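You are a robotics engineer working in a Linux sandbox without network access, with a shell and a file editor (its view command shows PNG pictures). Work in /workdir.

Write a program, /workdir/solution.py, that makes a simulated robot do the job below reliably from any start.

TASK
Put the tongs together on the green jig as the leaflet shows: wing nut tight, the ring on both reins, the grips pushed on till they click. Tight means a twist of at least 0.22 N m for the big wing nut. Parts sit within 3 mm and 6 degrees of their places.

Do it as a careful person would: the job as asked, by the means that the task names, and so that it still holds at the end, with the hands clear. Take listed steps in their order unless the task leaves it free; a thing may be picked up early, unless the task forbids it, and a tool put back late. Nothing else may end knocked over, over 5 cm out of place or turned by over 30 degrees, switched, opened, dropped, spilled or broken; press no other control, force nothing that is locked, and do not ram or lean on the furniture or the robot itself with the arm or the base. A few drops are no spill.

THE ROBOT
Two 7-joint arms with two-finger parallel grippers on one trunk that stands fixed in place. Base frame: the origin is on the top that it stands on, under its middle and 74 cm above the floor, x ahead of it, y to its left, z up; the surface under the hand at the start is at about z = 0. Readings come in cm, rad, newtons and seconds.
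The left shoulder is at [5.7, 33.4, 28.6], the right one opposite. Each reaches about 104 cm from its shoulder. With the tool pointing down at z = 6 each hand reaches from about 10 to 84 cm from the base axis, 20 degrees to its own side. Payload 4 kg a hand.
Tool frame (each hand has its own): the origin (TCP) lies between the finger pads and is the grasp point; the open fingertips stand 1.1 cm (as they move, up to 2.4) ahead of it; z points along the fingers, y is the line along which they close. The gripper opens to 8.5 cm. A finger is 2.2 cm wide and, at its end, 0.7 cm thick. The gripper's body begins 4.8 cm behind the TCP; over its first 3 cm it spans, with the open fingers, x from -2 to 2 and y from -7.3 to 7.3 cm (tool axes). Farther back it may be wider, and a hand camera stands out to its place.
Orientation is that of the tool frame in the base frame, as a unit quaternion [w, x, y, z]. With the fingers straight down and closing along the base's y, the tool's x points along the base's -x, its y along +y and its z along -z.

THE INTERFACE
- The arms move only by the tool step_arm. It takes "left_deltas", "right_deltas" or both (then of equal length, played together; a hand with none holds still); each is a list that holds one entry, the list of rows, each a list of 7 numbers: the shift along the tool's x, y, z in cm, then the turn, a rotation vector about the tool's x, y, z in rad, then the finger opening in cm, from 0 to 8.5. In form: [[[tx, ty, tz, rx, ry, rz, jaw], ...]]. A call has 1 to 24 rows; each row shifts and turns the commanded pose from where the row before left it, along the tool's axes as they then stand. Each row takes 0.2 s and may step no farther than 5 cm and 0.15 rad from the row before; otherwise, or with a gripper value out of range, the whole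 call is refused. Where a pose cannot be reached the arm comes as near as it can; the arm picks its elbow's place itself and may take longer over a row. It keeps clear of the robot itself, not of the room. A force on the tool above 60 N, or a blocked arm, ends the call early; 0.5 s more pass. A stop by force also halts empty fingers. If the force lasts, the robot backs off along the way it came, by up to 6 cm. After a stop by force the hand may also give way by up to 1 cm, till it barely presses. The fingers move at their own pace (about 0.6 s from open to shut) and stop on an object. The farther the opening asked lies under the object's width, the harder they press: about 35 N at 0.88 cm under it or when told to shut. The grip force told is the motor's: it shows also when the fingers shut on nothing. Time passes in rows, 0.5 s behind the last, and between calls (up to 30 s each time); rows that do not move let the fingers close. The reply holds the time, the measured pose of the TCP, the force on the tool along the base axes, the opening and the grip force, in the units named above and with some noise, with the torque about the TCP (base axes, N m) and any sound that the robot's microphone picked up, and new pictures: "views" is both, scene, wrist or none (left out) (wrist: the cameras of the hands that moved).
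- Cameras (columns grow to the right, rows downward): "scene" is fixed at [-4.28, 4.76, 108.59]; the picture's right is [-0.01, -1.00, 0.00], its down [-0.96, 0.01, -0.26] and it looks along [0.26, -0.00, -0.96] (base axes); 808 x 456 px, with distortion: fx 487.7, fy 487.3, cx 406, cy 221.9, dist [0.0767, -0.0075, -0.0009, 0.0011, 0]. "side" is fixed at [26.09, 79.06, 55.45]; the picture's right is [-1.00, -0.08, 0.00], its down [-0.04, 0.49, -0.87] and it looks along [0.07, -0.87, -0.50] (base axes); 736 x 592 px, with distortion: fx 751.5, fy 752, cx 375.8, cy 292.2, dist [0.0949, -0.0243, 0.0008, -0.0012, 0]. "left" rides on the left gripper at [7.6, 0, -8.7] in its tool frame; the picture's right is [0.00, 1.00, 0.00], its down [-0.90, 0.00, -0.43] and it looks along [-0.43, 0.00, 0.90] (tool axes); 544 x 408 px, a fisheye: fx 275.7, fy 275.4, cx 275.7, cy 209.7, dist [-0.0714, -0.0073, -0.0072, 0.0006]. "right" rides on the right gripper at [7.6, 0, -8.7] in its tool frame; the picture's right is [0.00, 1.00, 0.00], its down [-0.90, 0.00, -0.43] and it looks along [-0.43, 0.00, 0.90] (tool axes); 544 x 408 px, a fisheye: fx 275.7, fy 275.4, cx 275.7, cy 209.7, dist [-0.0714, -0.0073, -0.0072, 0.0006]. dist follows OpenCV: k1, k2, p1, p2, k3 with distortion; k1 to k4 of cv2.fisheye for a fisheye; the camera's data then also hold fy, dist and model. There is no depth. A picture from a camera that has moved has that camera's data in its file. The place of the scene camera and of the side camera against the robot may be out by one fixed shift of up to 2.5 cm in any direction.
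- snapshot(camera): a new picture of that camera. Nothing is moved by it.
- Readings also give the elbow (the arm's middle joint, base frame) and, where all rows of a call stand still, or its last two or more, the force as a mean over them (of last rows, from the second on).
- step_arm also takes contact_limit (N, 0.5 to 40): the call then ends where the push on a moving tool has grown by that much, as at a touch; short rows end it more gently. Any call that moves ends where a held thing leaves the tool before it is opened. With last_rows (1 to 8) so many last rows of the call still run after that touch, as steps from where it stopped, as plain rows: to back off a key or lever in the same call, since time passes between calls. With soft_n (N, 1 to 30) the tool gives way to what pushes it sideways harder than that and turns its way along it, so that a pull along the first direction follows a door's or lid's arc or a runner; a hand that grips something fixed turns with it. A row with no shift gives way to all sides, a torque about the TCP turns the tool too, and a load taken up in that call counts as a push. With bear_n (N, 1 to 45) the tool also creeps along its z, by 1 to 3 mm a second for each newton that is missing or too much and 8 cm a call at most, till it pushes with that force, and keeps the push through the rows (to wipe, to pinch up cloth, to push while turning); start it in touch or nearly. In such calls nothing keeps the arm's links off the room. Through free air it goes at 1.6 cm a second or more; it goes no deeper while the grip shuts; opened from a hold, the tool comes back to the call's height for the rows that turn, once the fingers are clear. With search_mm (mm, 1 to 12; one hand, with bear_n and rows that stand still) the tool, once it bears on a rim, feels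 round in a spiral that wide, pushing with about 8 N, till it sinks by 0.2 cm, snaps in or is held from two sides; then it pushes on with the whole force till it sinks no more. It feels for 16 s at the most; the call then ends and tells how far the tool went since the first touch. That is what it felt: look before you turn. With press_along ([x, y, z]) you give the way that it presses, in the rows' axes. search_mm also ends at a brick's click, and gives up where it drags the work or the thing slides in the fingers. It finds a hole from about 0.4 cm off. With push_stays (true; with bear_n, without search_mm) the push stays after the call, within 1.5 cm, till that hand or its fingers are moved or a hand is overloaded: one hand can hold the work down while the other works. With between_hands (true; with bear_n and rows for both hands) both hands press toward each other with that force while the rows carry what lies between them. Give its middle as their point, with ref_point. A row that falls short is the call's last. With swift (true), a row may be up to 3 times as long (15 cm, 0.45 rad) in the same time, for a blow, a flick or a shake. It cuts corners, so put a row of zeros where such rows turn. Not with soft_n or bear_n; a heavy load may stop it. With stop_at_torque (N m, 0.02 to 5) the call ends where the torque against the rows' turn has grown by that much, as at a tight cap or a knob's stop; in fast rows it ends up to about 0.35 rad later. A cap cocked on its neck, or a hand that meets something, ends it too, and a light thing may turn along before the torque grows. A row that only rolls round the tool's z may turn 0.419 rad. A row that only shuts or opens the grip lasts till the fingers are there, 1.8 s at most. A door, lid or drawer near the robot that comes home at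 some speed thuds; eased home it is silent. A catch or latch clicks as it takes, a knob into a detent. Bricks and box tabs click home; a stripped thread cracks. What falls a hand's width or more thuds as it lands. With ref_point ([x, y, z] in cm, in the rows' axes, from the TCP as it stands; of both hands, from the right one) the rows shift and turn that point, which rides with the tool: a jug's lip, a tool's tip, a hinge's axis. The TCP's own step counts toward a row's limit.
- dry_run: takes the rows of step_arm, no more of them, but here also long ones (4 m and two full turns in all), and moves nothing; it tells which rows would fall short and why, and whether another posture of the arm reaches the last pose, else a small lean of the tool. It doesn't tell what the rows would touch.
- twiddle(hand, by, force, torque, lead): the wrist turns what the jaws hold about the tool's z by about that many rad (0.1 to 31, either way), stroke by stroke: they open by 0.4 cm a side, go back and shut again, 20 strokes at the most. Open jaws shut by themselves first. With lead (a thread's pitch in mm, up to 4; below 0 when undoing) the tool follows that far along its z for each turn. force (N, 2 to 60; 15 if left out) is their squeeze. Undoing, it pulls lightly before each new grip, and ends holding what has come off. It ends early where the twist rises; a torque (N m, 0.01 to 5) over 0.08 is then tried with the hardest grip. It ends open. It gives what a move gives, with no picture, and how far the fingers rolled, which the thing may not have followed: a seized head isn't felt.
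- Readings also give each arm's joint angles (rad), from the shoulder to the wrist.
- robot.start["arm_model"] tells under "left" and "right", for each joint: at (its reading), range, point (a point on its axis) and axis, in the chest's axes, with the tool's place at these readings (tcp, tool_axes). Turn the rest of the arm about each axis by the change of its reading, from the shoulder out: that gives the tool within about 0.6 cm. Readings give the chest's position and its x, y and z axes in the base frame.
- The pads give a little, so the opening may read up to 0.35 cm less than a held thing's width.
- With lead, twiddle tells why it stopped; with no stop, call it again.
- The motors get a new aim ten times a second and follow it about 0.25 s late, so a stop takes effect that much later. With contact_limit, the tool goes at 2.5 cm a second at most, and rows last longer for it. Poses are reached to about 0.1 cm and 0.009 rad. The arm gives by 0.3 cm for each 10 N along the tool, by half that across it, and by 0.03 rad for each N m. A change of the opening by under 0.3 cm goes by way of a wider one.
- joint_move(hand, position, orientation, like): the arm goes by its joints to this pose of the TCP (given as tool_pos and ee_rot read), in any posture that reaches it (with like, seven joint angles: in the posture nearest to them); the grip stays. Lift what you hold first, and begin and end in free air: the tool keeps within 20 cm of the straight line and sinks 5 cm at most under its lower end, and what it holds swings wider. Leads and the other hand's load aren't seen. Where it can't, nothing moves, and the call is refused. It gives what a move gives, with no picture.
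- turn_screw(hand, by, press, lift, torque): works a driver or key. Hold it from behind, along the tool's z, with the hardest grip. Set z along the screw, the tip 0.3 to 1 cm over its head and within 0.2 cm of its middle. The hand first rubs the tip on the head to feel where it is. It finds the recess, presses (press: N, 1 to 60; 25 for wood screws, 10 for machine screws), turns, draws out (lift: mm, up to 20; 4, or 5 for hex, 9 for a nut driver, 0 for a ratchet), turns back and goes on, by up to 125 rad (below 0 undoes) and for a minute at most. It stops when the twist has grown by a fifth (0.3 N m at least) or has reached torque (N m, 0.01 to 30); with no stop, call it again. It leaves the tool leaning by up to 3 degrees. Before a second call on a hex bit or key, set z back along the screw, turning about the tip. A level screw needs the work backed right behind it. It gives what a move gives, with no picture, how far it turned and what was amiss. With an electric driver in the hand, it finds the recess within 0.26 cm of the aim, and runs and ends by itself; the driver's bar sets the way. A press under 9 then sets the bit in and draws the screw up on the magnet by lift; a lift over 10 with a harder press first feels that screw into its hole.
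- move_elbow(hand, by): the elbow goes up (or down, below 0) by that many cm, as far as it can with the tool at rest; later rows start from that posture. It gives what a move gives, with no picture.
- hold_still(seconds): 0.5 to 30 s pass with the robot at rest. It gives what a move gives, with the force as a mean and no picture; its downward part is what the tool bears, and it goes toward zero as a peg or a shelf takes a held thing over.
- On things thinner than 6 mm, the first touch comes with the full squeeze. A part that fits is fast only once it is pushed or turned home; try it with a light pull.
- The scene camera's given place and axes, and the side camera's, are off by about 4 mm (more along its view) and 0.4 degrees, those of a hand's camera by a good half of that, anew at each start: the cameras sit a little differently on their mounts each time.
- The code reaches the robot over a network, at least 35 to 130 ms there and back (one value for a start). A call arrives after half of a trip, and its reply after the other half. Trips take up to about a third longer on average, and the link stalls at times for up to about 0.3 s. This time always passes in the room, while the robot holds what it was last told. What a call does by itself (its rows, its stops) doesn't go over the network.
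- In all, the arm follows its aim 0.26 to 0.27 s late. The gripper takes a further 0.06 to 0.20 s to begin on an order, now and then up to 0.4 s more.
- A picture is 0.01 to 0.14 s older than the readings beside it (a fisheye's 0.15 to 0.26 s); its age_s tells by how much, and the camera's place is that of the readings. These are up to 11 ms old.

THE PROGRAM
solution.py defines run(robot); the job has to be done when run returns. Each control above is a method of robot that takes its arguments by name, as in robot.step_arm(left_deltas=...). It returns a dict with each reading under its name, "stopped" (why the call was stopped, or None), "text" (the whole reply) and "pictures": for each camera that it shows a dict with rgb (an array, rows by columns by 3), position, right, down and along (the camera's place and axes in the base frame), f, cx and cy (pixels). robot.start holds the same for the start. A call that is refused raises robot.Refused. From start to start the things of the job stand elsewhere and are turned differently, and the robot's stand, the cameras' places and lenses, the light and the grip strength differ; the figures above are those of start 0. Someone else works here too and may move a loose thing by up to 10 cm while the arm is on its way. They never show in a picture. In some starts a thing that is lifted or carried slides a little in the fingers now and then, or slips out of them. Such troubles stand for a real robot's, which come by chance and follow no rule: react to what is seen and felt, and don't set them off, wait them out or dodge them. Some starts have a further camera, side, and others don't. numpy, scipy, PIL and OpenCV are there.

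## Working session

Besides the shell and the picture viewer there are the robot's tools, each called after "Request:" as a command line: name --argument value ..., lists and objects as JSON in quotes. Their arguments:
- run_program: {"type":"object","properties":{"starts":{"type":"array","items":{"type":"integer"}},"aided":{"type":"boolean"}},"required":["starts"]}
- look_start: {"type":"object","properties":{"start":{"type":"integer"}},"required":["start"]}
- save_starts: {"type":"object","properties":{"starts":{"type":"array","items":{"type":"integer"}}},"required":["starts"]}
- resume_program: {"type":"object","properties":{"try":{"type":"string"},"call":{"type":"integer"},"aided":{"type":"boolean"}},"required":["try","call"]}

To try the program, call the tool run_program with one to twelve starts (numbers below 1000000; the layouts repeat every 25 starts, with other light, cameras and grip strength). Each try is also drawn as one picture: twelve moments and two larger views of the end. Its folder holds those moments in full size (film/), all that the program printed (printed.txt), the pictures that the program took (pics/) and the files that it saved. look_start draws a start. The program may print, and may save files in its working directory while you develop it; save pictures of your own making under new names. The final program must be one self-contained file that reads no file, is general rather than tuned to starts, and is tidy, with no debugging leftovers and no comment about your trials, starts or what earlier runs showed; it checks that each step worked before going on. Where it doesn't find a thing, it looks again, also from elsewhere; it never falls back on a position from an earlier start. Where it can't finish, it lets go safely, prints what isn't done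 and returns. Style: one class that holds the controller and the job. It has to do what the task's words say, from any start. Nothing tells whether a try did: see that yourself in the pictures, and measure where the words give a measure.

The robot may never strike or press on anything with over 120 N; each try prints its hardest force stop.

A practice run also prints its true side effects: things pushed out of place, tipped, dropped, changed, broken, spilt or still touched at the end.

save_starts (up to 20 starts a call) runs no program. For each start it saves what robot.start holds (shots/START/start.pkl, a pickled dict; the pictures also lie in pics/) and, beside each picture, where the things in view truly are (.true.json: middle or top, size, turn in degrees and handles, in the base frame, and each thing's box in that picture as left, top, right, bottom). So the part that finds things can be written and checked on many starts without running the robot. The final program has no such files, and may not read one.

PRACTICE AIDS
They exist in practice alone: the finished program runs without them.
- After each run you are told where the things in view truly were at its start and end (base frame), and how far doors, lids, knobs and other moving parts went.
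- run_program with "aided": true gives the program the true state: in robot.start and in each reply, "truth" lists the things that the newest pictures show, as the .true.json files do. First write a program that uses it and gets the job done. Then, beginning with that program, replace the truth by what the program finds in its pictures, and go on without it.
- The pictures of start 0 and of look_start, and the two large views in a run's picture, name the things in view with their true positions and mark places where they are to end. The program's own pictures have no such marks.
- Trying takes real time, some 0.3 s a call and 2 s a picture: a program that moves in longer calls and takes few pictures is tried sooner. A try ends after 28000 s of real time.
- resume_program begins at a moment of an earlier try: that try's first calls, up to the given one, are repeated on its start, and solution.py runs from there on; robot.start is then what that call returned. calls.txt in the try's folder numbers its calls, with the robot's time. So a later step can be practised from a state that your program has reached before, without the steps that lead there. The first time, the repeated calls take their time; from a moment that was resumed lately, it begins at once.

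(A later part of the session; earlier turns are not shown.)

View /tmp/m1.png

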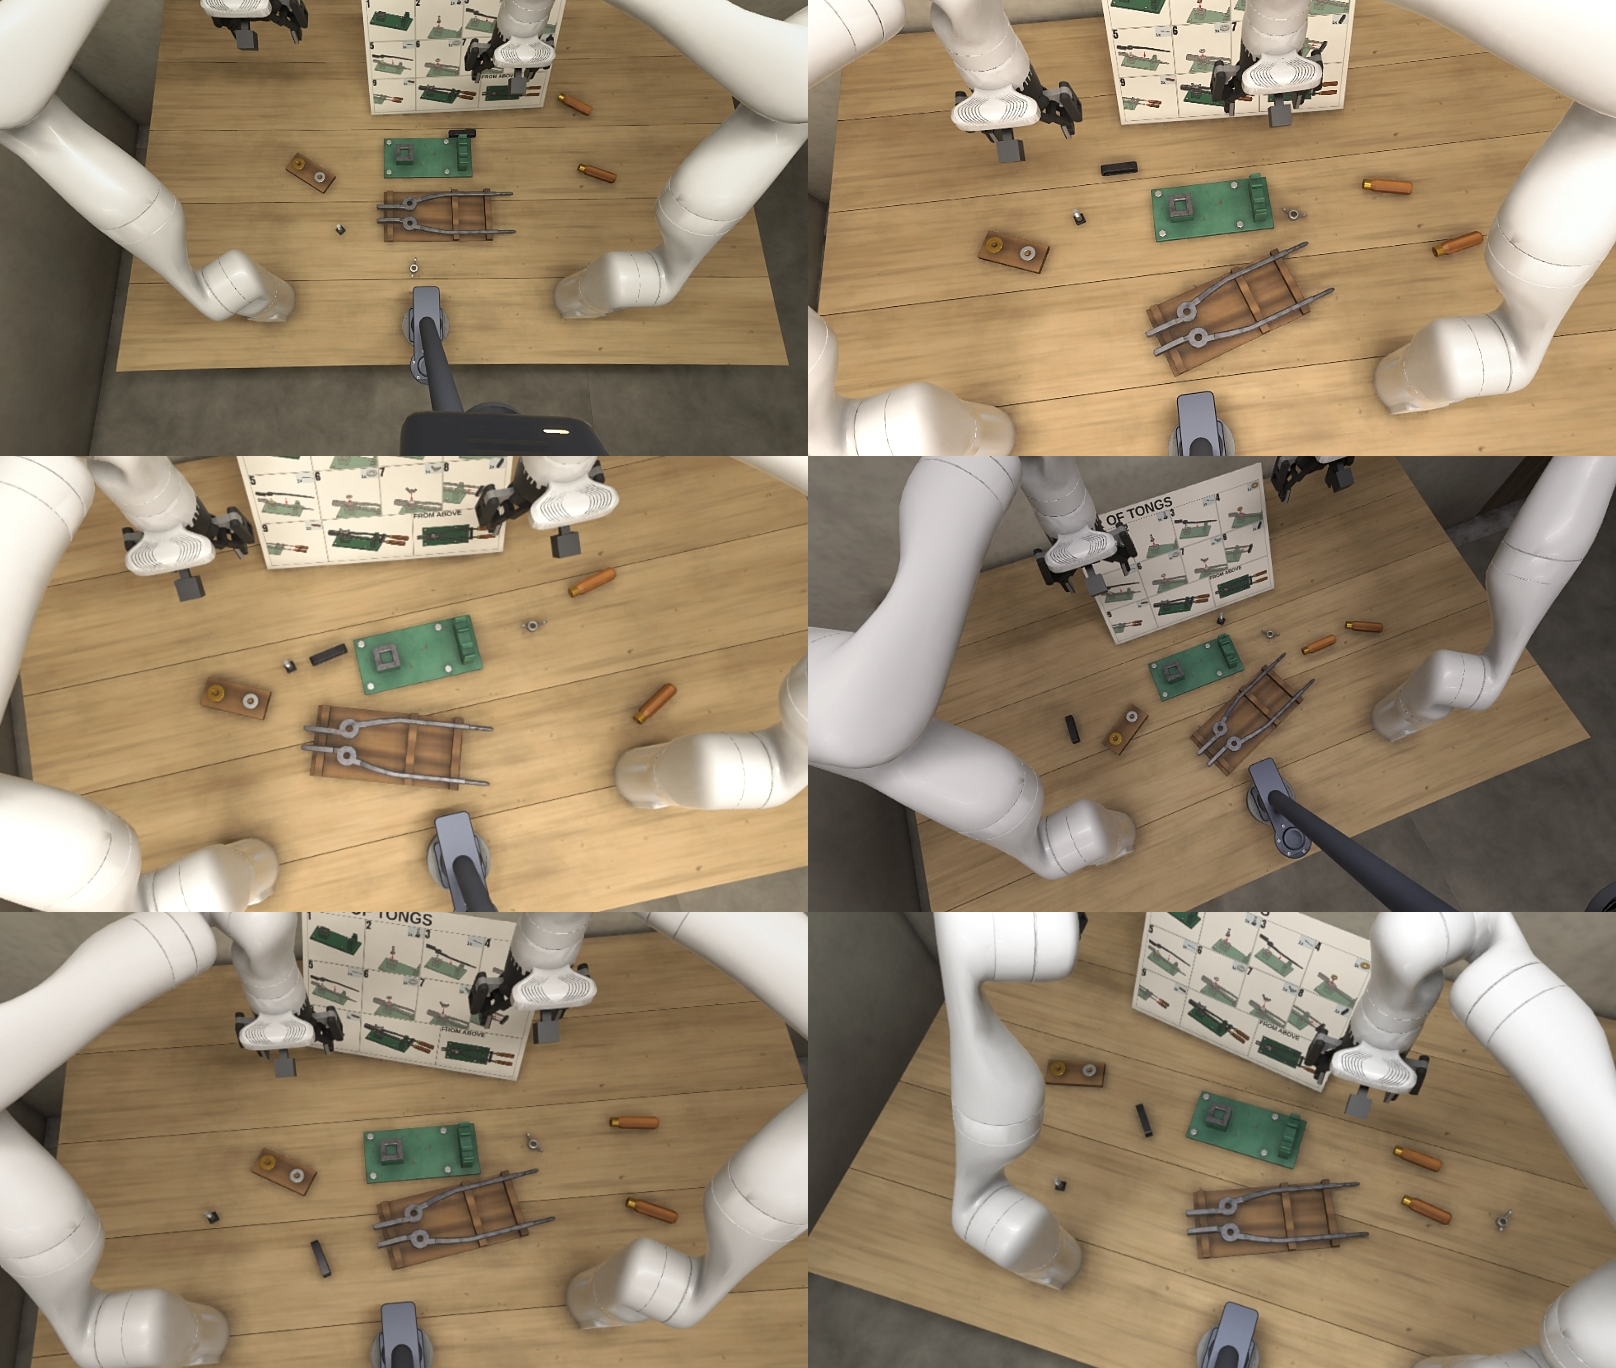

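View /tmp/m2.png

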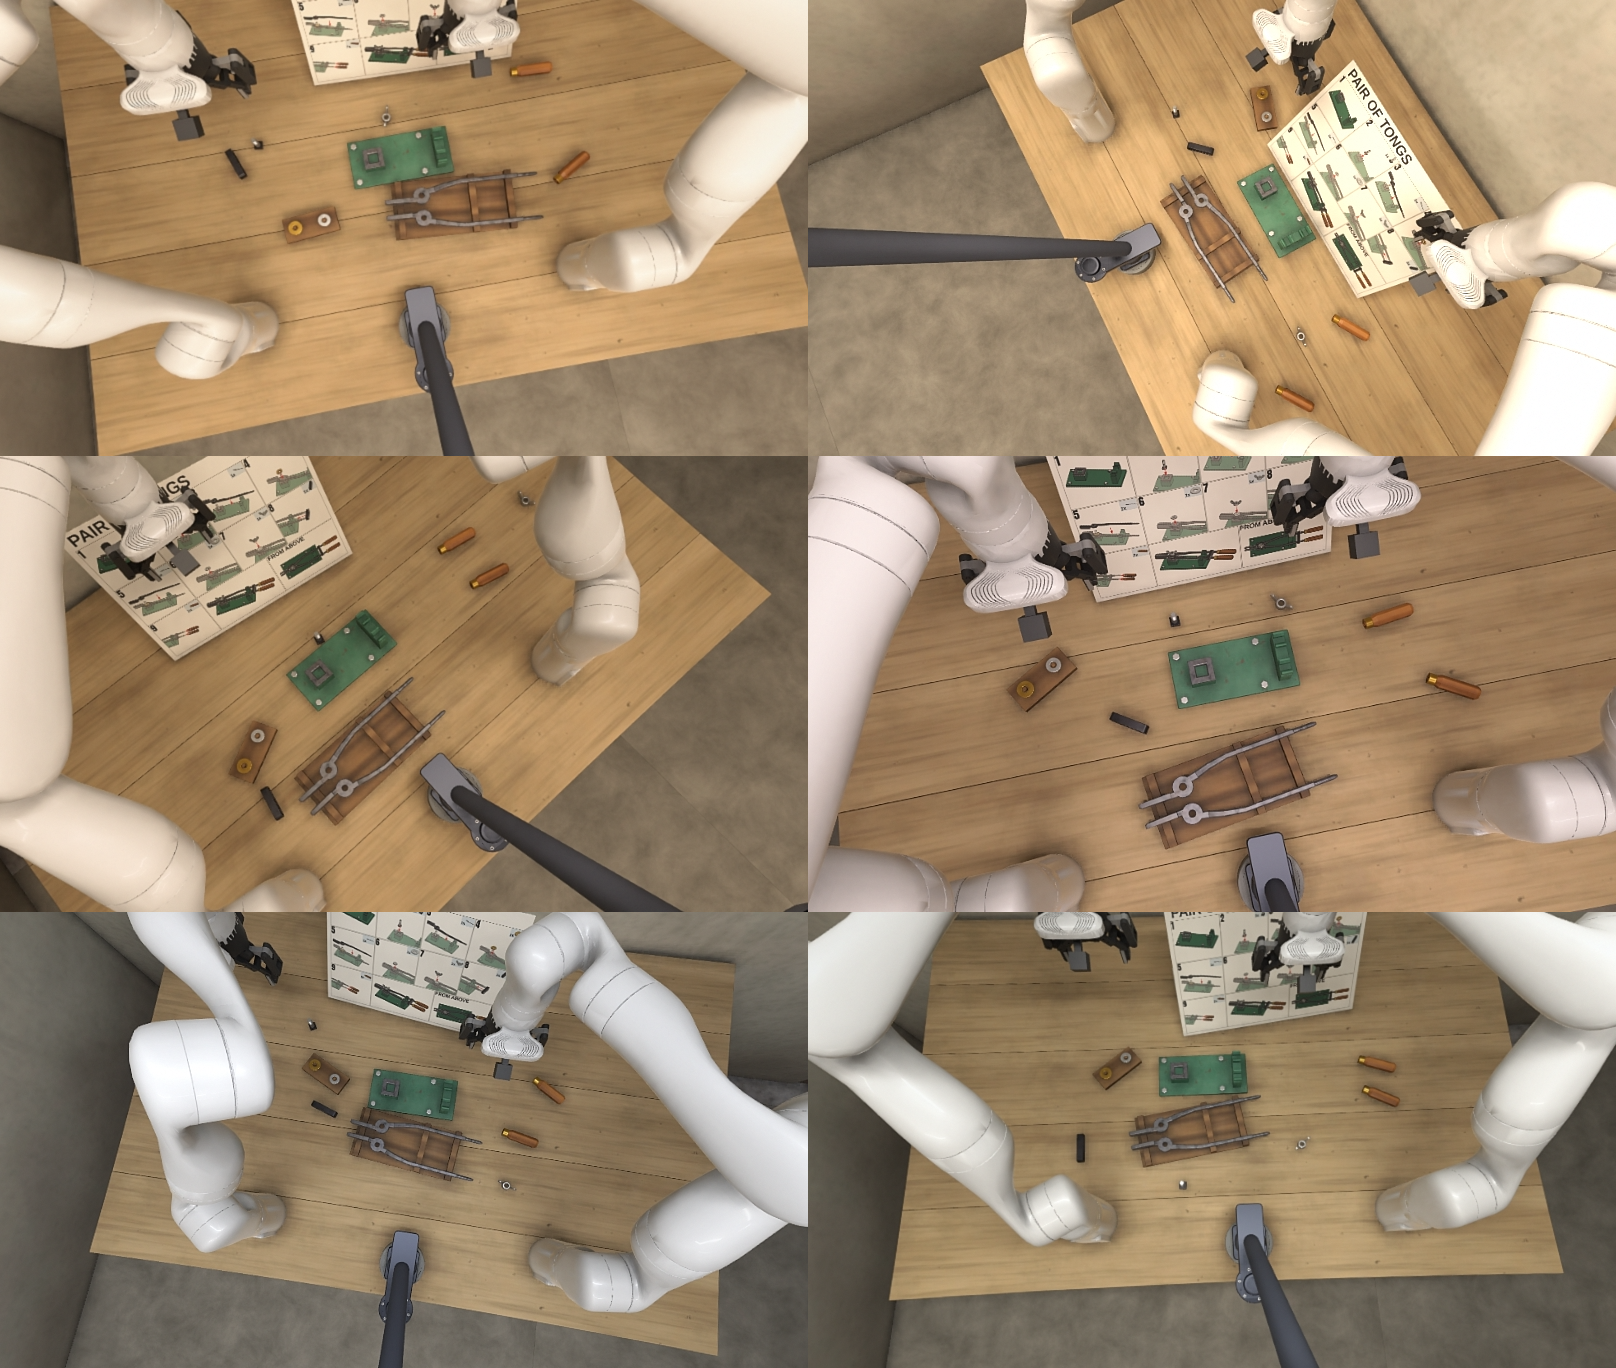

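```bash
mkdir -p /workdir/dev; cd /workdir; cat > dev/base.py <<'EOF'
import pickle, time
import numpy as np, cv2
from scipy.spatial.transform import Rotation as Rot

def quat(q): return Rot.from_quat([q[1],q[2],q[3],q[0]]).as_matrix()
def rotv(v): return Rot.from_rotvec(v).as_matrix()
def rz(a): return rotv([0,0,a])
DOWN=np.diag([-1.,1,-1])
def down(yaw=0,pitch=0): return rz(yaw)@rotv([0,-pitch,0])@DOWN
CAM=np.array([7.6,0,-8.7]); CAMDIR=np.array([-.432,0,.902])
class B:
    def __init__(s,robot):
        s.robot=robot; s.r=robot.start; s.n=0
        s.jaw={h:min(8.5,s.r[h+'_gripper_width']) for h in('left','right')}
    def pos(s,h): return np.array(s.r[h+'_tool_pos'],float)
    def rot(s,h): return quat(s.r[h+'_ee_rot'])
    def move(s,h,p=None,R=None,jaw=None,step=3.,turn=.14,**kw):
        p0,R0=s.pos(h),s.rot(h)
        p=p0 if p is None else np.array(p,float); R=R0 if R is None else R
        if jaw is not None: s.jaw[h]=jaw
        w=Rot.from_matrix(R0.T@R).as_rotvec()
        n=int(max(1,np.ceil(np.linalg.norm(p-p0)/step),np.ceil(np.linalg.norm(w)/turn)))
        rows=[list(map(float,[*((R0@rotv(w*i/n)).T@(p-p0)/n),*(w/n),s.jaw[h]])) for i in range(n)]
        for i in range(0,n,24):
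            s.r=s.robot.step_arm(**{h+'_deltas':[rows[i:i+24]]},**kw)
            if s.r['stopped']: print('STOP',s.r['stopped']); break
        print(h,'goal',p.round(2),'at',s.pos(h),'angerr',np.linalg.norm(Rot.from_matrix(s.rot(h).T@R).as_rotvec()).round(4),'F',s.r[h+'_force'],'w',s.r[h+'_gripper_width'],'q',s.r[h+'_joint angles'])
        return s.r
    def snap(s,cam,name):
        r=s.robot.snapshot(camera=cam)
        p=r['pictures'][cam]
        pickle.dump(dict(pic=p,r={k:v for k,v in r.items() if k!='pictures'},last={k:v for k,v in s.r.items() if k!='pictures'}),open(name+'.pkl','wb'))
        return p
    def aim(s,h,target,R,dist,name):
        p=np.array(target)-R@CAMDIR*dist-R@CAM
        s.move(h,p,R); return s.snap(h,name)
EOF
cat dev/base.py > solution.py; cat >> solution.py <<'EOF'
def run(robot):
    b=B(robot)
    print([t for t in robot.start['truth']][:30])
    b.move('right',[38,-14,30],down(0,0.5))
    print(b.r['text'])
    R=down(0.03,0.5)
    k=0
    for (x,z) in [(65.5,19),(60.5,12),(55.5,5)]:
        for y in (-23,-13,-3,6):
            b.aim('right',[x,y,z],R,17,f'leaf{k}'); k+=1
    print(robot.snapshot(camera='right')['text'])
    b.move('right',[40,-5,22],down(0,0))
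    b.aim('right',[39,4,3],down(0,0),16,'jig0')
    b.aim('right',[39,-10,3],down(0,0),16,'jig1')
    b.aim('right',[39,-3,3],down(0,-0.44),20,'jig2')
    b.aim('right',[25,-3,3],down(0,-0.44),22,'rest0')
    b.aim('right',[25,3,3],down(0,-0.44),15,'rest1')
    b.aim('right',[25,-17,3],down(0,-0.44),15,'rest2')
    b.aim('right',[34.7,-40.9,1],down(0,0),15,'grip0')
    b.aim('left',[35.9,26.3,2],down(0,0),15,'peg0')
    b.aim('left',[21.8,18.9,2],down(0,0),16,'bolt0')
EOF
```

```text
(no output)
```

Request:
run_program --starts '[0]' --aided true

```text
start 0: the program ran to its end; ended at 42 s after 45 calls; force stops 0; side effects: none; picture: runs/003_start0/film.png
truly, at the start (base frame, cm): pivot bolt middle [21.8, 18.9, 2.2], turned 43.0 degrees; grooved tong half middle [22.2, -5.1, 2.6], turned -137.0 degrees; brass washer middle [37.5, 28.8, 2.3], turned -124.0 degrees; grooved tong half middle [27.8, -5.1, 2.6], turned 106.0 degrees; steel washer middle [34.2, 23.8, 2.3], turned -124.0 degrees; rein ring middle [45.3, -10.0, 1.0], turned 1.0 degrees; big wing nut middle [12.7, 2.2, 1.1], turned 168.0 degrees; wooden grip middle [34.7, -40.9, 1.1], turned -112.0 degrees; wooden grip middle [52.6, -37.4, 1.1], turned -122.0 degrees; leaflet middle [61.1, -8.6, 13.3], turned -88.0 degrees; tong rest middle [25.0, -3.5, 1.1], turned -90.0 degrees; peg board middle [35.9, 26.3, 1.4], turned -124.0 degrees
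truly, at the end (base frame, cm): pivot bolt middle [21.8, 18.9, 2.2], turned 43.0 degrees; grooved tong half middle [22.2, -5.1, 2.6], turned -137.0 degrees; brass washer middle [37.5, 28.8, 2.3], turned -124.0 degrees; grooved tong half middle [27.8, -5.1, 2.6], turned 106.0 degrees; steel washer middle [34.2, 23.8, 2.3], turned -124.0 degrees; rein ring middle [45.3, -10.0, 1.0], turned 1.0 degrees; big wing nut middle [12.7, 2.2, 1.1], turned 168.0 degrees; wooden grip middle [34.7, -40.9, 1.1], turned -112.0 degrees; wooden grip middle [52.6, -37.4, 1.1], turned -122.0 degrees; peg board middle [35.9, 26.3, 1.4], turned -124.0 degrees; tong rest middle [25.0, -3.5, 1.1], turned -90.0 degrees; leaflet middle [61.1, -8.6, 13.3], turned -88.0 degrees
 17.94] at [ 57.73 -13.27  17.59] angerr 0.0054 F [-1.1, -0.8, 0.0] w 8.52 q [0.234, 0.492, -0.347, 1.848, 0.853, 0.525, 1.972]
right goal [57.55 -3.09 17.94] at [57.63 -3.03 17.89] angerr 0.0075 F [0.3, 0.0, 0.7] w 8.52 q [0.464, 0.586, -0.323, 1.663, 0.838, 0.672, 1.866]
right goal [57.55  5.91 17.94] at [57.54  5.96 17.91] angerr 0.0103 F [-0.1, 0.8, -1.4] w 8.52 q [0.613, 0.712, -0.34, 1.419, 0.806, 0.845, 1.836]
right goal [ 52.55 -23.09  10.94] at [ 52.57 -23.    10.74] angerr 0.0065 F [-1.3, -0.5, 0.4] w 8.52 q [0.656, 0.501, 0.49, 2.225, 1.302, -0.119, 1.569]
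right goal [ 52.55 -13.09  10.94] at [ 52.75 -12.75  11.08] angerr 0.0037 F [0.0, 0.7, 0.3] w 8.52 q [0.565, 0.524, 0.016, 2.068, 1.161, 0.257, 1.525]
right goal [52.55 -3.09 10.94] at [52.49 -3.28 11.18] angerr 0.0049 F [-0.2, -0.2, 0.0] w 8.52 q [0.651, 0.611, -0.129, 1.871, 0.998, 0.469, 1.562]
right goal [52.55  5.91 10.94] at [52.43  5.9  10.76] angerr 0.0016 F [-0.1, 0.2, -0.4] w 8.52 q [0.763, 0.731, -0.188, 1.639, 0.923, 0.641, 1.564]
taken
right goal [40. -5. 22.] at [40.01 -5.03 21.96] angerr 0.0092 F [0.0, -0.5, 0.1] w 8.52 q [0.269, 0.466, -0.618, 1.644, 0.3, 1.122, 2.178]
right goal [39.69  4.    8.73] at [39.65  3.79  8.89] angerr 0.0108 F [0.6, -0.6, 0.0] w 8.52 q [0.527, 0.756, -0.494, 1.606, 0.426, 0.895, 1.957]
right goal [ 39.69 -10.     8.73] at [ 39.77 -10.07   8.53] angerr 0.0104 F [0.2, -0.1, -0.3] w 8.52 q [0.216, 0.616, -0.534, 1.937, 0.457, 0.703, 2.122]
right goal [42.04 -3.   11.89] at [42.07 -2.87 11.91] angerr 0.0005 F [0.4, 0.4, -0.6] w 8.52 q [0.241, 0.934, -0.625, 1.285, 0.204, 1.386, 2.334]
right goal [28.02 -3.   13.89] at [27.96 -2.98 13.91] angerr 0.0032 F [-0.2, 0.3, 1.6] w 8.52 q [0.255, 0.716, -0.717, 1.723, 0.12, 1.131, 2.173]
right goal [28.07  3.    6.89] at [28.13  3.03  6.76] angerr 0.0025 F [0.4, 0.4, 0.6] w 8.52 q [0.419, 0.899, -0.639, 1.618, 0.162, 1.031, 2.114]
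right goal [ 28.07 -17.     6.89] at [ 28.3  -17.     6.95] angerr 0.004 F [-0.2, 0.2, 0.6] w 8.52 q [-0.03, 0.735, -0.649, 2.026, 0.237, 0.895, 2.388]
right goal [ 35.82 -40.9    5.83] at [ 35.48 -41.16   5.99] angerr 0.0063 F [0.2, 0.0, -1.1] w 8.52 q [-0.681, 0.543, -0.543, 2.274, 0.623, 0.476, 2.779]
left goal [37.02 26.3   6.83] at [37.01 26.37  6.95] angerr 0.0 F [0.0, 0.6, 0.9] w 8.53 q [-0.424, 0.646, -0.881, 2.231, 0.864, 0.658, 2.049]
left goal [22.49 18.9   7.73] at [22.44 18.66  7.64] angerr 0.0028 F [-0.5, 1.1, 0.5] w 8.53 q [0.051, 0.456, -0.862, 2.52, 0.864, 0.459, 1.475]
```

```bash
cd /workdir; ls runs/003_start0 runs/003_start0/pics; head -c 5000 runs/003_start0/printed.txt | cut -c1-1500; cat runs/003_start0/calls.txt | head -8
cat > dev/mont.py <<'EOF'
import sys,pickle,cv2,numpy as np
def load(f):
    if f.endswith('.pkl'): return pickle.load(open(f,'rb'))['pic']['rgb'][:,:,::-1].copy()
    return cv2.imread(f)
def mont(ims,cols,out,scale=1.0):
    ims=[cv2.resize(i,None,fx=scale,fy=scale,interpolation=cv2.INTER_CUBIC if scale>1 else cv2.INTER_AREA) for i in ims]
    H=max(i.shape[0] for i in ims);W=max(i.shape[1] for i in ims)
    rows=(len(ims)+cols-1)//cols
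    o=np.zeros((rows*H,cols*W,3),np.uint8)
    for k,i in enumerate(ims): o[k//cols*H:k//cols*H+i.shape[0],k%cols*W:k%cols*W+i.shape[1]]=i
    cv2.imwrite(out,o)
if __name__=='__main__':
    mont([load(f) for f in sys.argv[4:]],int(sys.argv[2]),sys.argv[1],float(sys.argv[3]))
EOF
python3 - <<'EOF'
import sys; sys.path.insert(0,'/workdir/dev')
from mont import *
import glob
d='/workdir/runs/003_start0/'
fs=glob.glob(d+'**/leaf0.pkl',recursive=True); print(fs)
EOF
```

```text
runs/003_start0:
bolt0.pkl
calls.txt
film
film.png
grip0.pkl
jig0.pkl
jig1.pkl
jig2.pkl
leaf0.pkl
leaf1.pkl
leaf10.pkl
leaf11.pkl
leaf2.pkl
leaf3.pkl
leaf4.pkl
leaf5.pkl
leaf6.pkl
leaf7.pkl
leaf8.pkl
leaf9.pkl
peg0.pkl
pics
printed.txt
rest0.pkl
rest1.pkl
rest2.pkl
solution.py

runs/003_start0/pics:
000_left.json
000_left.png
000_right.json
000_right.png
000_scene.json
000_scene.png
000_side.json
000_side.png
003_right.json
003_right.png
006_right.json
006_right.png
008_right.json
008_right.png
010_right.json
010_right.png
013_right.json
013_right.png
015_right.json
015_right.png
017_right.json
017_right.png
019_right.json
019_right.png
022_right.json
022_right.png
024_right.json
024_right.png
026_right.json
026_right.png
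028_right.json
028_right.png
029_right.json
029_right.png
033_right.json
033_right.png
035_right.json
035_right.png
037_right.json
037_right.png
040_right.json
040_right.png
042_right.json
042_right.png
044_right.json
044_right.png
047_right.json
047_right.png
049_left.json
049_left.png
051_left.json
051_left.png
[{'name': 'pivot bolt', 'centre': [21.8, 18.9, 2.2], 'size': [1.7, 1.7, 4.3], 'yaw': 43.0, 'tilt': 0, 'foot_top_z': [0.0, 4.3]}, {'name': 'grooved tong half', 'centre': [22.2, -5.1, 2.6], 'size': [2.0, 4.3, 31.3], 'yaw': -137.0, 'tilt': 90, 'foot_top_z': [1.6, 3.6]}, {'name': 'brass washer', 'centre': [37.5, 28.8, 2.3], 'size': [2.6, 2.6, 0.2], 'yaw': -124.0, 'tilt': 0, 'foot_top_z': [2.2, 2.4]}, {'name': 'grooved tong half', 'centre': [27.8, -5.1, 2.6], 'size': [2.0, 4.3, 31.3], 'yaw': 106.0, 'tilt': 90, 'foot_top_z': [1.6, 3.6]}, {'name': 'steel washer', 'centre': [34.2, 23.8, 2.3], 'size': [2.3, 2.3, 0.2], 'yaw': -124.0, 'tilt': 0, 'foot_top_z': [2.2, 2.5]}, {'name': 'rein ring', 'centre': [45.3, -10.0, 1.0], 'size': [1.4, 6.6, 2.0], 'yaw': 1.0, 'tilt': 0, 'foot_top_z': [0.0, 2.0]}, {'name': 'big wing nut', 'centre': [12.7, 2.2, 1.1], 'size': [4.7, 1.8, 2.2], 'yaw': 168.0, 'tilt': 0, 'foot_top_z': [0.0, 2.2]}, {'name': 'wooden grip', 'centre': [34.7, -40.9, 1.1], 'size': [2.2, 2.2, 8.5], 'yaw': -112.0, 'tilt': 90, 'foot_top_z': [0.0, 2.2]}, {'name': 'wooden grip', 'centre': [52.6, -37.4, 1.1], 'size': [2.2, 2.2, 8.5], 'yaw': -122.0, 'tilt': 90, 'foot_top_z': [0.0, 2.2]}, {'name': 'leaflet', 'centre': [61.1, -8.6, 13.3], 'size': [42.0, 19.3, 26.5], 'yaw': -88.0, 'tilt': 0, 'foot_top_z': [0.0, 26.5]}, {'name': 'tong rest', 'centre': [25.0, -3.5, 1.1], 'size': [25.0, 12.0, 2.2], 'yaw': -90.0, 'tilt': 0, 'foot_top_z': [0.0, 2.2]}, {'name': 'peg board', 'centre':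 [35.9, 26.3, 1
right goal [ 38. -14.  30.] at [ 37.98 -13.94  30.  ] angerr 0.0073 F [-0.3, -0.4, -0.3] w 8.52 q [0.08, -0.07, -0.689, 2.063, 0.415, 0.805, 2.126]
time: 1.4
left_tool_pos: [47.17, 27.0, 36.32]
left_ee_rot: [0.0, 0.0, 1.0, 0.0]
left_force: [-1.1, -0.6, -1.1]
left_ft_torque: [-0.04, -0.04, -0.01]
left_gripper_width: 8.53
left_grip_force: 0.0
left_joint angles: [-0.602, 0.483, -1.23, 1.367, 0.454, 1.599, 2.567]
left_elbow: [21.0, 44.39, 66.14]
right_tool_pos: [37.98, -13.94, 30.0]
right_ee_rot: [0.247, -0.002, 0.969, 0.003]
right_force: [-0.3, -0.4, -0.3]
right_ft_torque: [0.01, -0.04, 0.0]
right_gripper_width: 8.52
right_grip_force: 0.1
right_joint angles: [0.08, -0.07, -0.689, 2.063, 0.415, 0.805, 2.126]
right_elbow: [3.04, -33.91, 70.48]
right joints allow a turn about the tool's z of: [6.283, -0.873]
chest position: [0.0, 0.01, 28.57]
chest axes: [[1.0, 0.0, 0.0], [0.0, 1.0, 0.0], [0.0, 0.0, 1.0]]
right goal [ 62.55 -23.09  24.94] at [ 62.53 -23.27  25.01] angerr 0.0072 F [-0.3, 0.4, 0.0] w 8.52 q [-0.138, 0.428, -0.51, 1.702, 0.574, 0.639, 2.494]
right goal [ 62.55 -13.09  24.94] at [ 62.6  -13.02  24.87] angerr 0.0091 F [-0.3, -0.5, -0.1] w 8.52 q [0.141, 0.496, -0.454, 1.585, 0.667, 0.749, 2.251]
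right goal [62.55 -3.09 24.94] at [62.5  -3.11 24.99] angerr 0.004 F [0.7, -0.2, 0.5] w 8.52 q [0.354, 0.595, -0.435, 1.408, 0.71, 0.878, 2.119]
right goal [62.55  5.91 24.94] at [62.55  5.93 25.  ] angerr 0.0039 F [1.1, -0.1, -0.4] w 8.52 q [0.536, 0.724, -0.415, 1.164, 0.731, 1.026, 2.061]
right goal [ 57.55 -23.09  17.94] at [ 57.13 -23.1   18.22] angerr 0.0067 F [-0.4, -0.9, 0.2] w 8.52 q [-0.07, 0.412, -0.417, 1.976, 0.78, 0.394, 2.227]
right goal [ 57.55 -13.09  17.94] at [ 57.73 -13.27  17.59] angerr 0.0054 F [-1.1, -0.8, 0.0] w 8.52 q [0.234, 0.492, -0.347, 1.848, 0.853, 0.525, 1.972]
right goal [57.55 -3.09 17.94] at [57.63 -3.03 17.89] angerr 0.0075 F [0.3, 0.0, 0.7] w 8.52 q [0.464, 0.586, -0.323, 1.663, 0.838, 0.672, 1.866]
right goal [57.55  5.91 17.94] at [57.54  5.96 17.91] angerr 0.0103 F [-0.1, 0.8, -1.4] w 8.52 q [0.613, 0.712, -0.34, 1.419, 0.806, 0.845, 1.836]
right goal [ 52.55 -23.09  10.94] at [ 52.57 -23.    10.74] angerr 0.0065 F [-1.3, -0.5, 0.4] w 8.52 q [0.656, 0.501, 0.49, 2.225, 1.302, -0.119, 1.569]
right goal [ 52.55 -13.09  10.94] at [ 52.75 -12.75  11.08] angerr 0.0037 F [0.0, 0.7, 0.3] w 8.52 q [0.565, 0.524, 0.016, 2.068, 1.161, 0.257, 1.525]
right goal [52.55 -3.09 10.94] at [52.49 -3.28 11.18] angerr 0.0049 F [-0.2, -0.2, 0.0] w 8.52 q [0.651, 0.611, -0.129, 1.871, 0.998, 0.469, 1.562]
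right goal [52.55  5.91 10.94] at [52.43  5.9  10.76] angerr 0.0016 F [-0.1, 0.2, -0.4] w 8.52 q [0.763, 0.731, -0.188, 1.639, 0.923, 0.641, 1.564]
taken
right goal [40. -5. 22.] at [40.01 -5.03 21.96] angerr 0.0092 F [0.0, -0.5, 0.1] w 8.52 q [0.269, 0.466, -0.618, 1.644, 0.3, 1.122, 2.178]
right goal [39.69  4.    8.73] at [39.65  3.79  8.89] angerr 0.0108 F [0.6, -0.6, 0.0] w 8.52 q [0.527, 0.756, -0.494, 1.606, 0.426, 0.895, 1.957]
right goal [ 39.69 -10.     8.73] at [ 39.77 -10.07   8.53] angerr 0.0104 F [0.2, -0.1, -0.3] w 8.52 q [0.216, 0.616, -0.534, 1.937, 0.457, 0.703, 2.122]
right goal [42.04 -3.   11.89] at [42.07 -2.87 11.91] angerr 0.0005 F [0.4, 0.4, -0.6] w 8.52 q [0.241, 0.934, -0.625, 1.285, 0.204, 1.386, 2.334]
right goal [28.02 -3.   13.89] at [27.96 -2.98 13.91] angerr 0.0032 F [-0.2, 0.3, 1.6] w 8.52 q [0.255, 0.716
1 1.4 s step_arm
2 3.9 s step_arm
3 4.0 s snapshot
4 5.4 s step_arm
5 5.4 s snapshot
6 6.8 s step_arm
7 6.8 s snapshot
8 8.2 s step_arm
['/workdir/runs/003_start0/leaf0.pkl']
```

```bash
cd /workdir; python3 - <<'EOF'
import sys; sys.path.insert(0,'/workdir/dev')
from mont import *
d='/workdir/runs/003_start0/'
ims=[load(d+f'leaf{k}.pkl')[::-1,::-1][110:408,90:450] for k in (3,2,1,0,7,6,5,4,11,10,9,8)]
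mont(ims,4,'/tmp/a.png',1.3)
EOF
```

```text
(no output)
```

View /tmp/a.png

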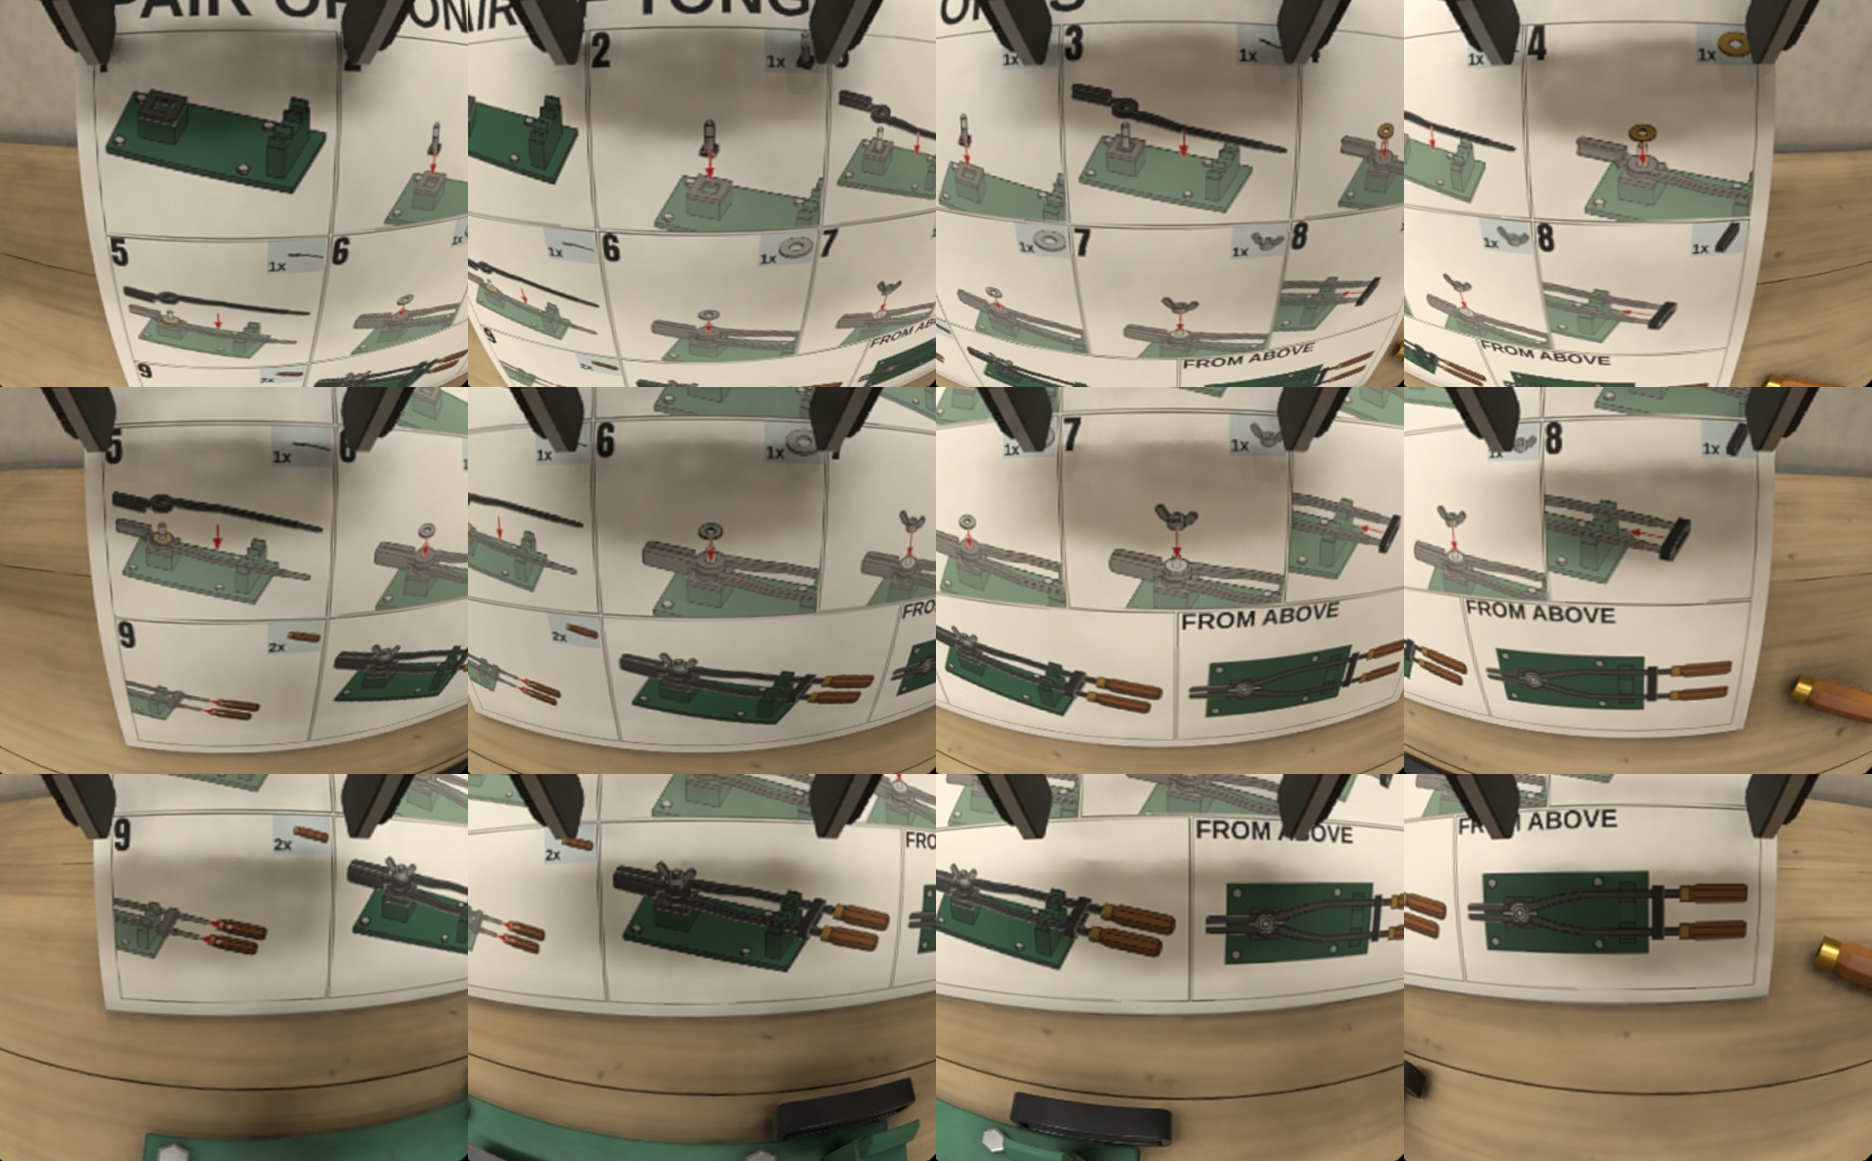

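```bash
cd /workdir; python3 - <<'EOF'
import sys; sys.path.insert(0,'/workdir/dev')
from mont import *
d='/workdir/runs/003_start0/'
ims=[load(d+f'{k}.pkl')[::-1,::-1][100:350,100:440] for k in ('jig0','jig1','jig2','rest0','rest1','rest2','grip0','peg0','bolt0')]
mont(ims,3,'/tmp/a.png',1.9)
EOF
```

```text
(no output)
```

View /tmp/a.png

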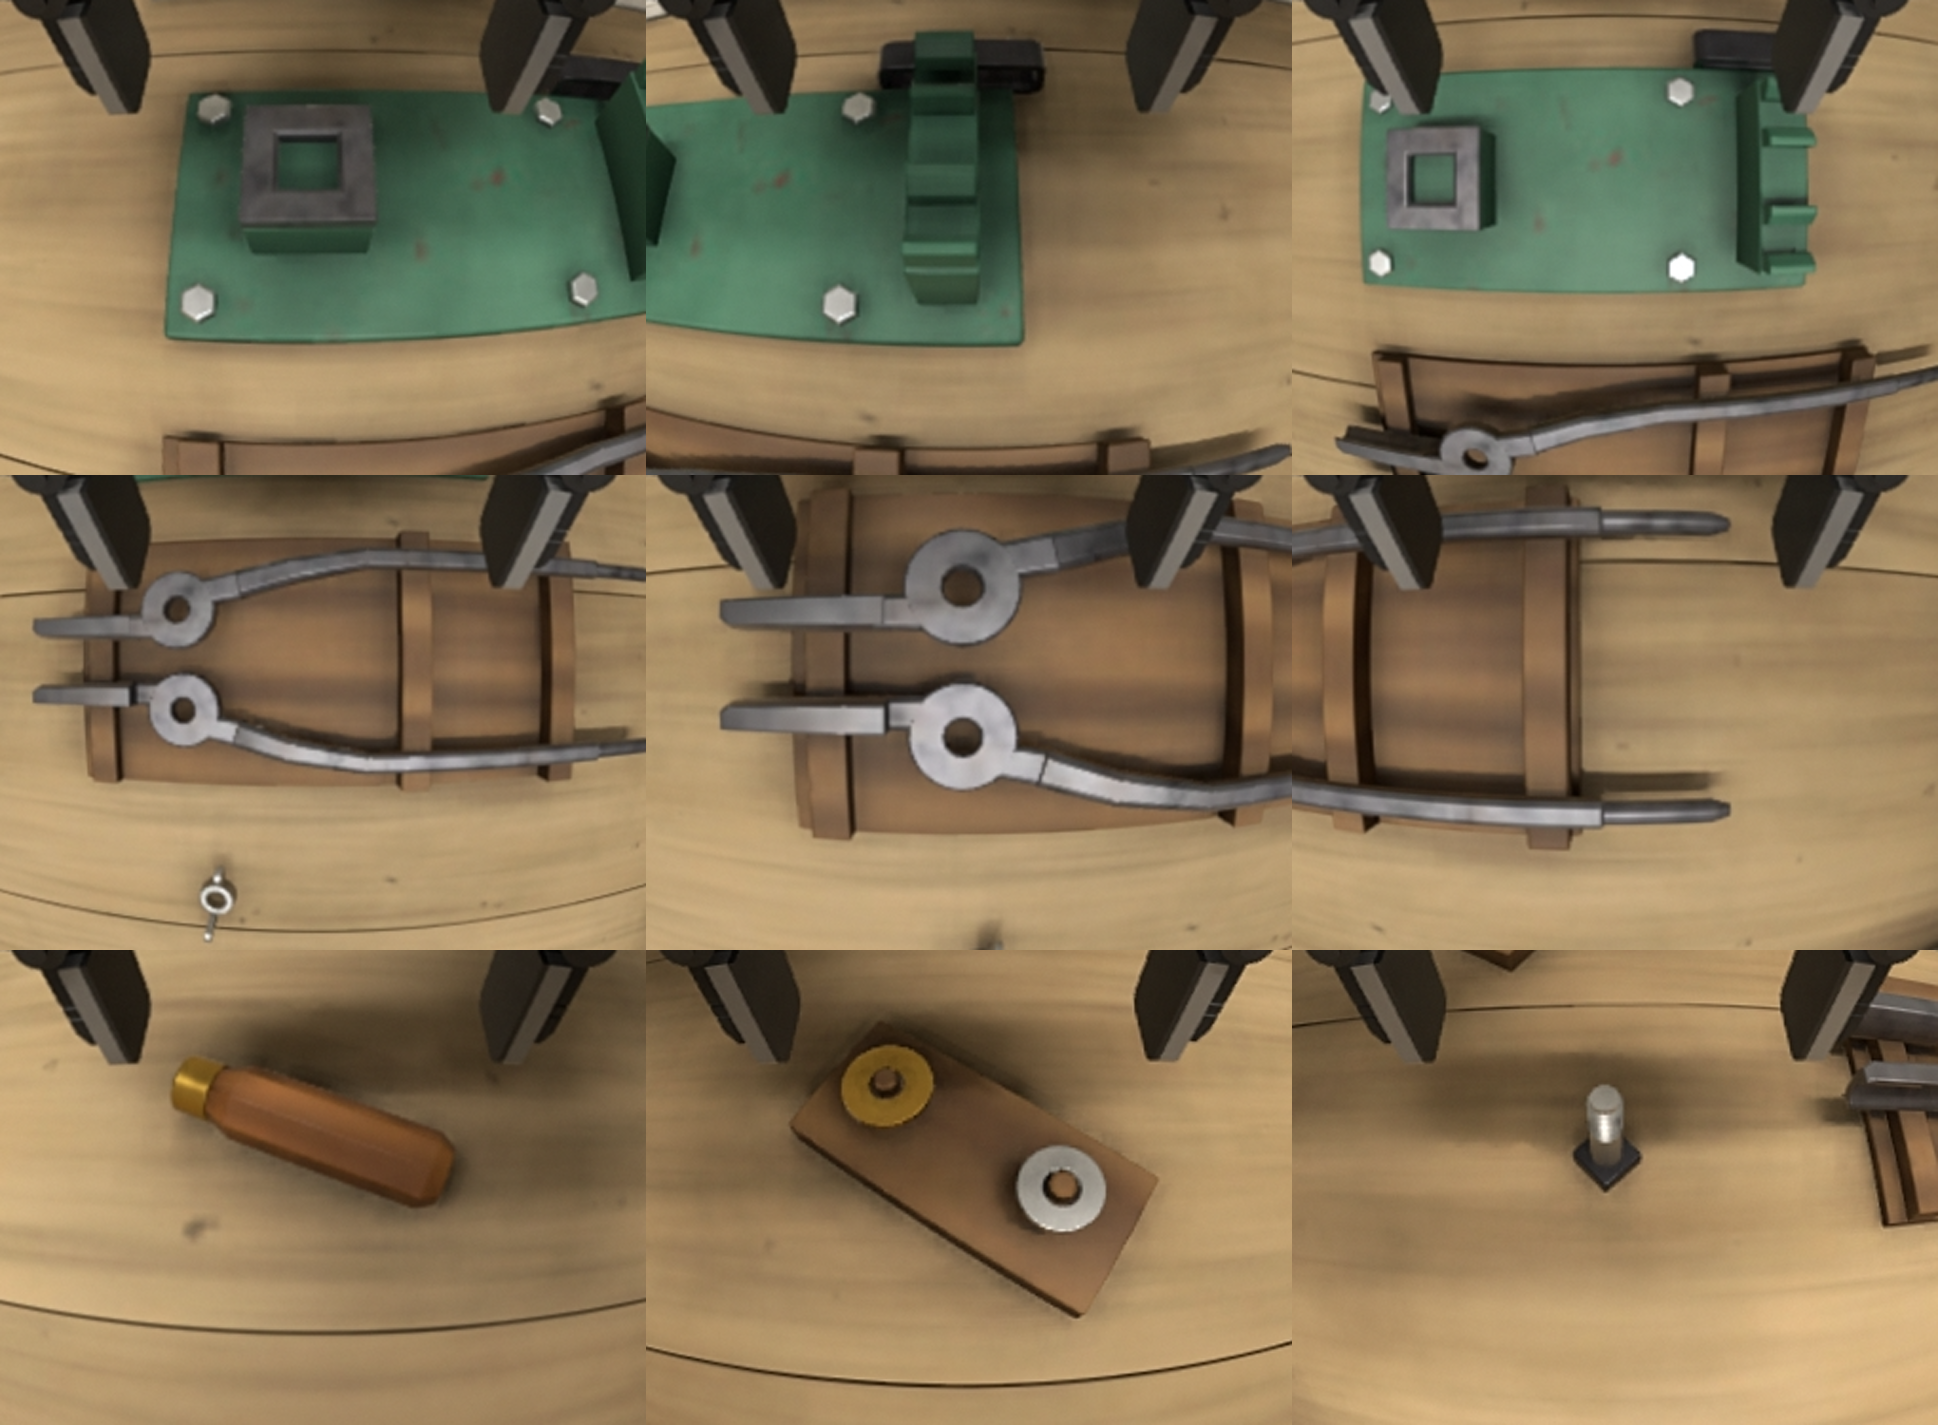

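```bash
cd /workdir; cat >> dev/base.py <<'EOF'
    def settle(s,h,n=3):
        s.r=s.robot.step_arm(**{h+'_deltas':[[[0,0,0,0,0,0,s.jaw[h]]]*n]})
    def view(s,h,target,yaw,phi,dist,name):
        R=down(np.radians(yaw),np.radians(phi-25.6))
        p=np.array(target)-R@CAMDIR*dist-R@CAM
        c=s.pos(h)
        if np.linalg.norm(Rot.from_matrix(s.rot(h).T@R).as_rotvec())>0.3 or np.linalg.norm(p-c)>6:
            s.move(h,[c[0],c[1],max(c[2],15)])
            s.turn_to(h,[p[0],p[1],max(p[2],15)],yaw,phi)
        s.move(h,p,R); s.settle(h); return s.snap(h,name)
    def turn_to(s,h,p,yaw,phi):
        y0=s.yaw.get(h,0)
        R=down(np.radians(yaw),np.radians(phi-25.6))
        if abs(yaw-y0)>120:
            s.move(h,None,down(np.radians((yaw+y0)/2),0))
        s.move(h,p,R); s.yaw[h]=yaw
    yaw={}
EOF
cat dev/base.py > solution.py; cat >> solution.py <<'EOF'
def run(robot):
    b=B(robot)
    h='right'
    for k in range(2):
        b.r=robot.step_arm(right_deltas=[[[0,0,0,0,0,0,8.5]]]); print(b.pos(h))
    b.r=robot.step_arm(right_deltas=[[[3,0,0,0,0,0,8.5]]*3]); print('after 9',b.pos(h))
    for k in range(3):
        b.r=robot.hold_still(seconds=0.5); print(b.pos(h),b.r['right_ee_rot'])
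    for k in range(3):
        b.r=robot.step_arm(right_deltas=[[[0,0,0,0,0,0,8.5]]]); print(b.pos(h),b.r['right_ee_rot'])
    for k in range(4):
        b.r=robot.step_arm(right_deltas=[[[0,0.05,0,0,0,0,8.5]]]); print(b.pos(h),b.r['right_ee_rot'])
    b.r=robot.step_arm(right_deltas=[[[0,0,3,0,0,0,8.5]]*3+[[0,0,0,0,0,0,8.5]]*2]); print('after 9',b.pos(h))
    b.r=robot.hold_still(seconds=0.5); print(b.pos(h),b.r['right_ee_rot'])
    b.move('left',[35,40,28])
    J=np.array([37.5,-6.5,2])
    b.view(h,J,0,0,22,'j0')
    b.view(h,J,0,25.6,20,'j1')
    b.view(h,J+[0,6,0],0,25.6,16,'j2')
    b.view(h,J+[0,6,0],0,55,16,'j3')
    b.view(h,J+[0,-8,1],0,55,16,'j4')
    b.view(h,J+[0,-8,1],40,50,17,'j5')
    b.view(h,J,-45,25.6,20,'j6')
    b.view(h,J,-90,25.6,20,'j7')
    b.view(h,J+[0,6,0],-90,10,15,'j8')
    b.view(h,J+[0,-8,1],-90,55,17,'j9')
    b.view(h,J,-135,20,20,'j10')
    b.view(h,J,-180,20,20,'j11')
    b.view(h,J,-225,20,20,'j12')
    b.view(h,J+[0,-8,1],-270,60,16,'j13')
    b.view(h,J,-270,25,20,'j14')
    N=np.array([36.5,-20.7,1])
    b.view(h,N,-294,60,14.5,'n0')
    b.view(h,N,-294,5,14,'n1')
    b.view(h,N,-204,45,16,'n2')
    b.view(h,N,-114,30,15,'n3')
    b.view(h,N,-24,60,14.5,'n4')
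    G=np.array([39.6,-38.2,1.1])
    b.view(h,G,-13,0,15,'g0')
    b.view(h,G,-13,55,15,'g1')
    b.view(h,G+[1,4,0],-103,62,14,'g2')
    T=np.array([20.8,-6.9,2.6]); u=np.array([np.cos(np.radians(-72)),np.sin(np.radians(-72)),0])
    b.view(h,T,-162,20,22,'t0')
    b.view(h,T-8*u,-162,0,14,'t1')
    b.view(h,T-8*u,-162,55,15,'t2')
    b.view(h,T+2*u,-162,55,15,'t3')
    b.view(h,T+13*u,-162,55,15,'t4')
    b.view(h,T+13*u,-162,0,15,'t5')
    b.view(h,T+2*u,-162,0,15,'t6')
    b.view(h,T-10*u,-72,50,15,'t7')
    b.view(h,T-8*u,18,30,15,'t8')
    b.view(h,T+13*u,18,40,15,'t9')
    b.move(h,[30,-30,25])
    h='left'
    b.view(h,J,0,25.6,20,'lj0')
    b.view(h,J,-90,25.6,20,'lj1')
    b.view(h,J,-150,20,20,'lj2')
    b.view(h,J,-45,0,20,'lj3')
    Q=np.array([49.2,9.3,1])
    b.view(h,Q,0,0,15,'r0')
    b.view(h,Q,0,55,15,'r1')
    b.view(h,Q,-45,50,15,'r2')
    Q=np.array([40.5,17,2])
    b.view(h,Q,0,0,15,'b0')
    b.view(h,Q,0,60,15,'b1')
    b.view(h,Q,-72,50,15,'b2')
    Q=np.array([35.6,28.4,2])
    b.view(h,Q,-22,0,15,'p0')
    b.view(h,Q,-22,66,14,'p1')
    b.view(h,Q,-112,50,15,'p2')
EOF
```

```text
(no output)
```

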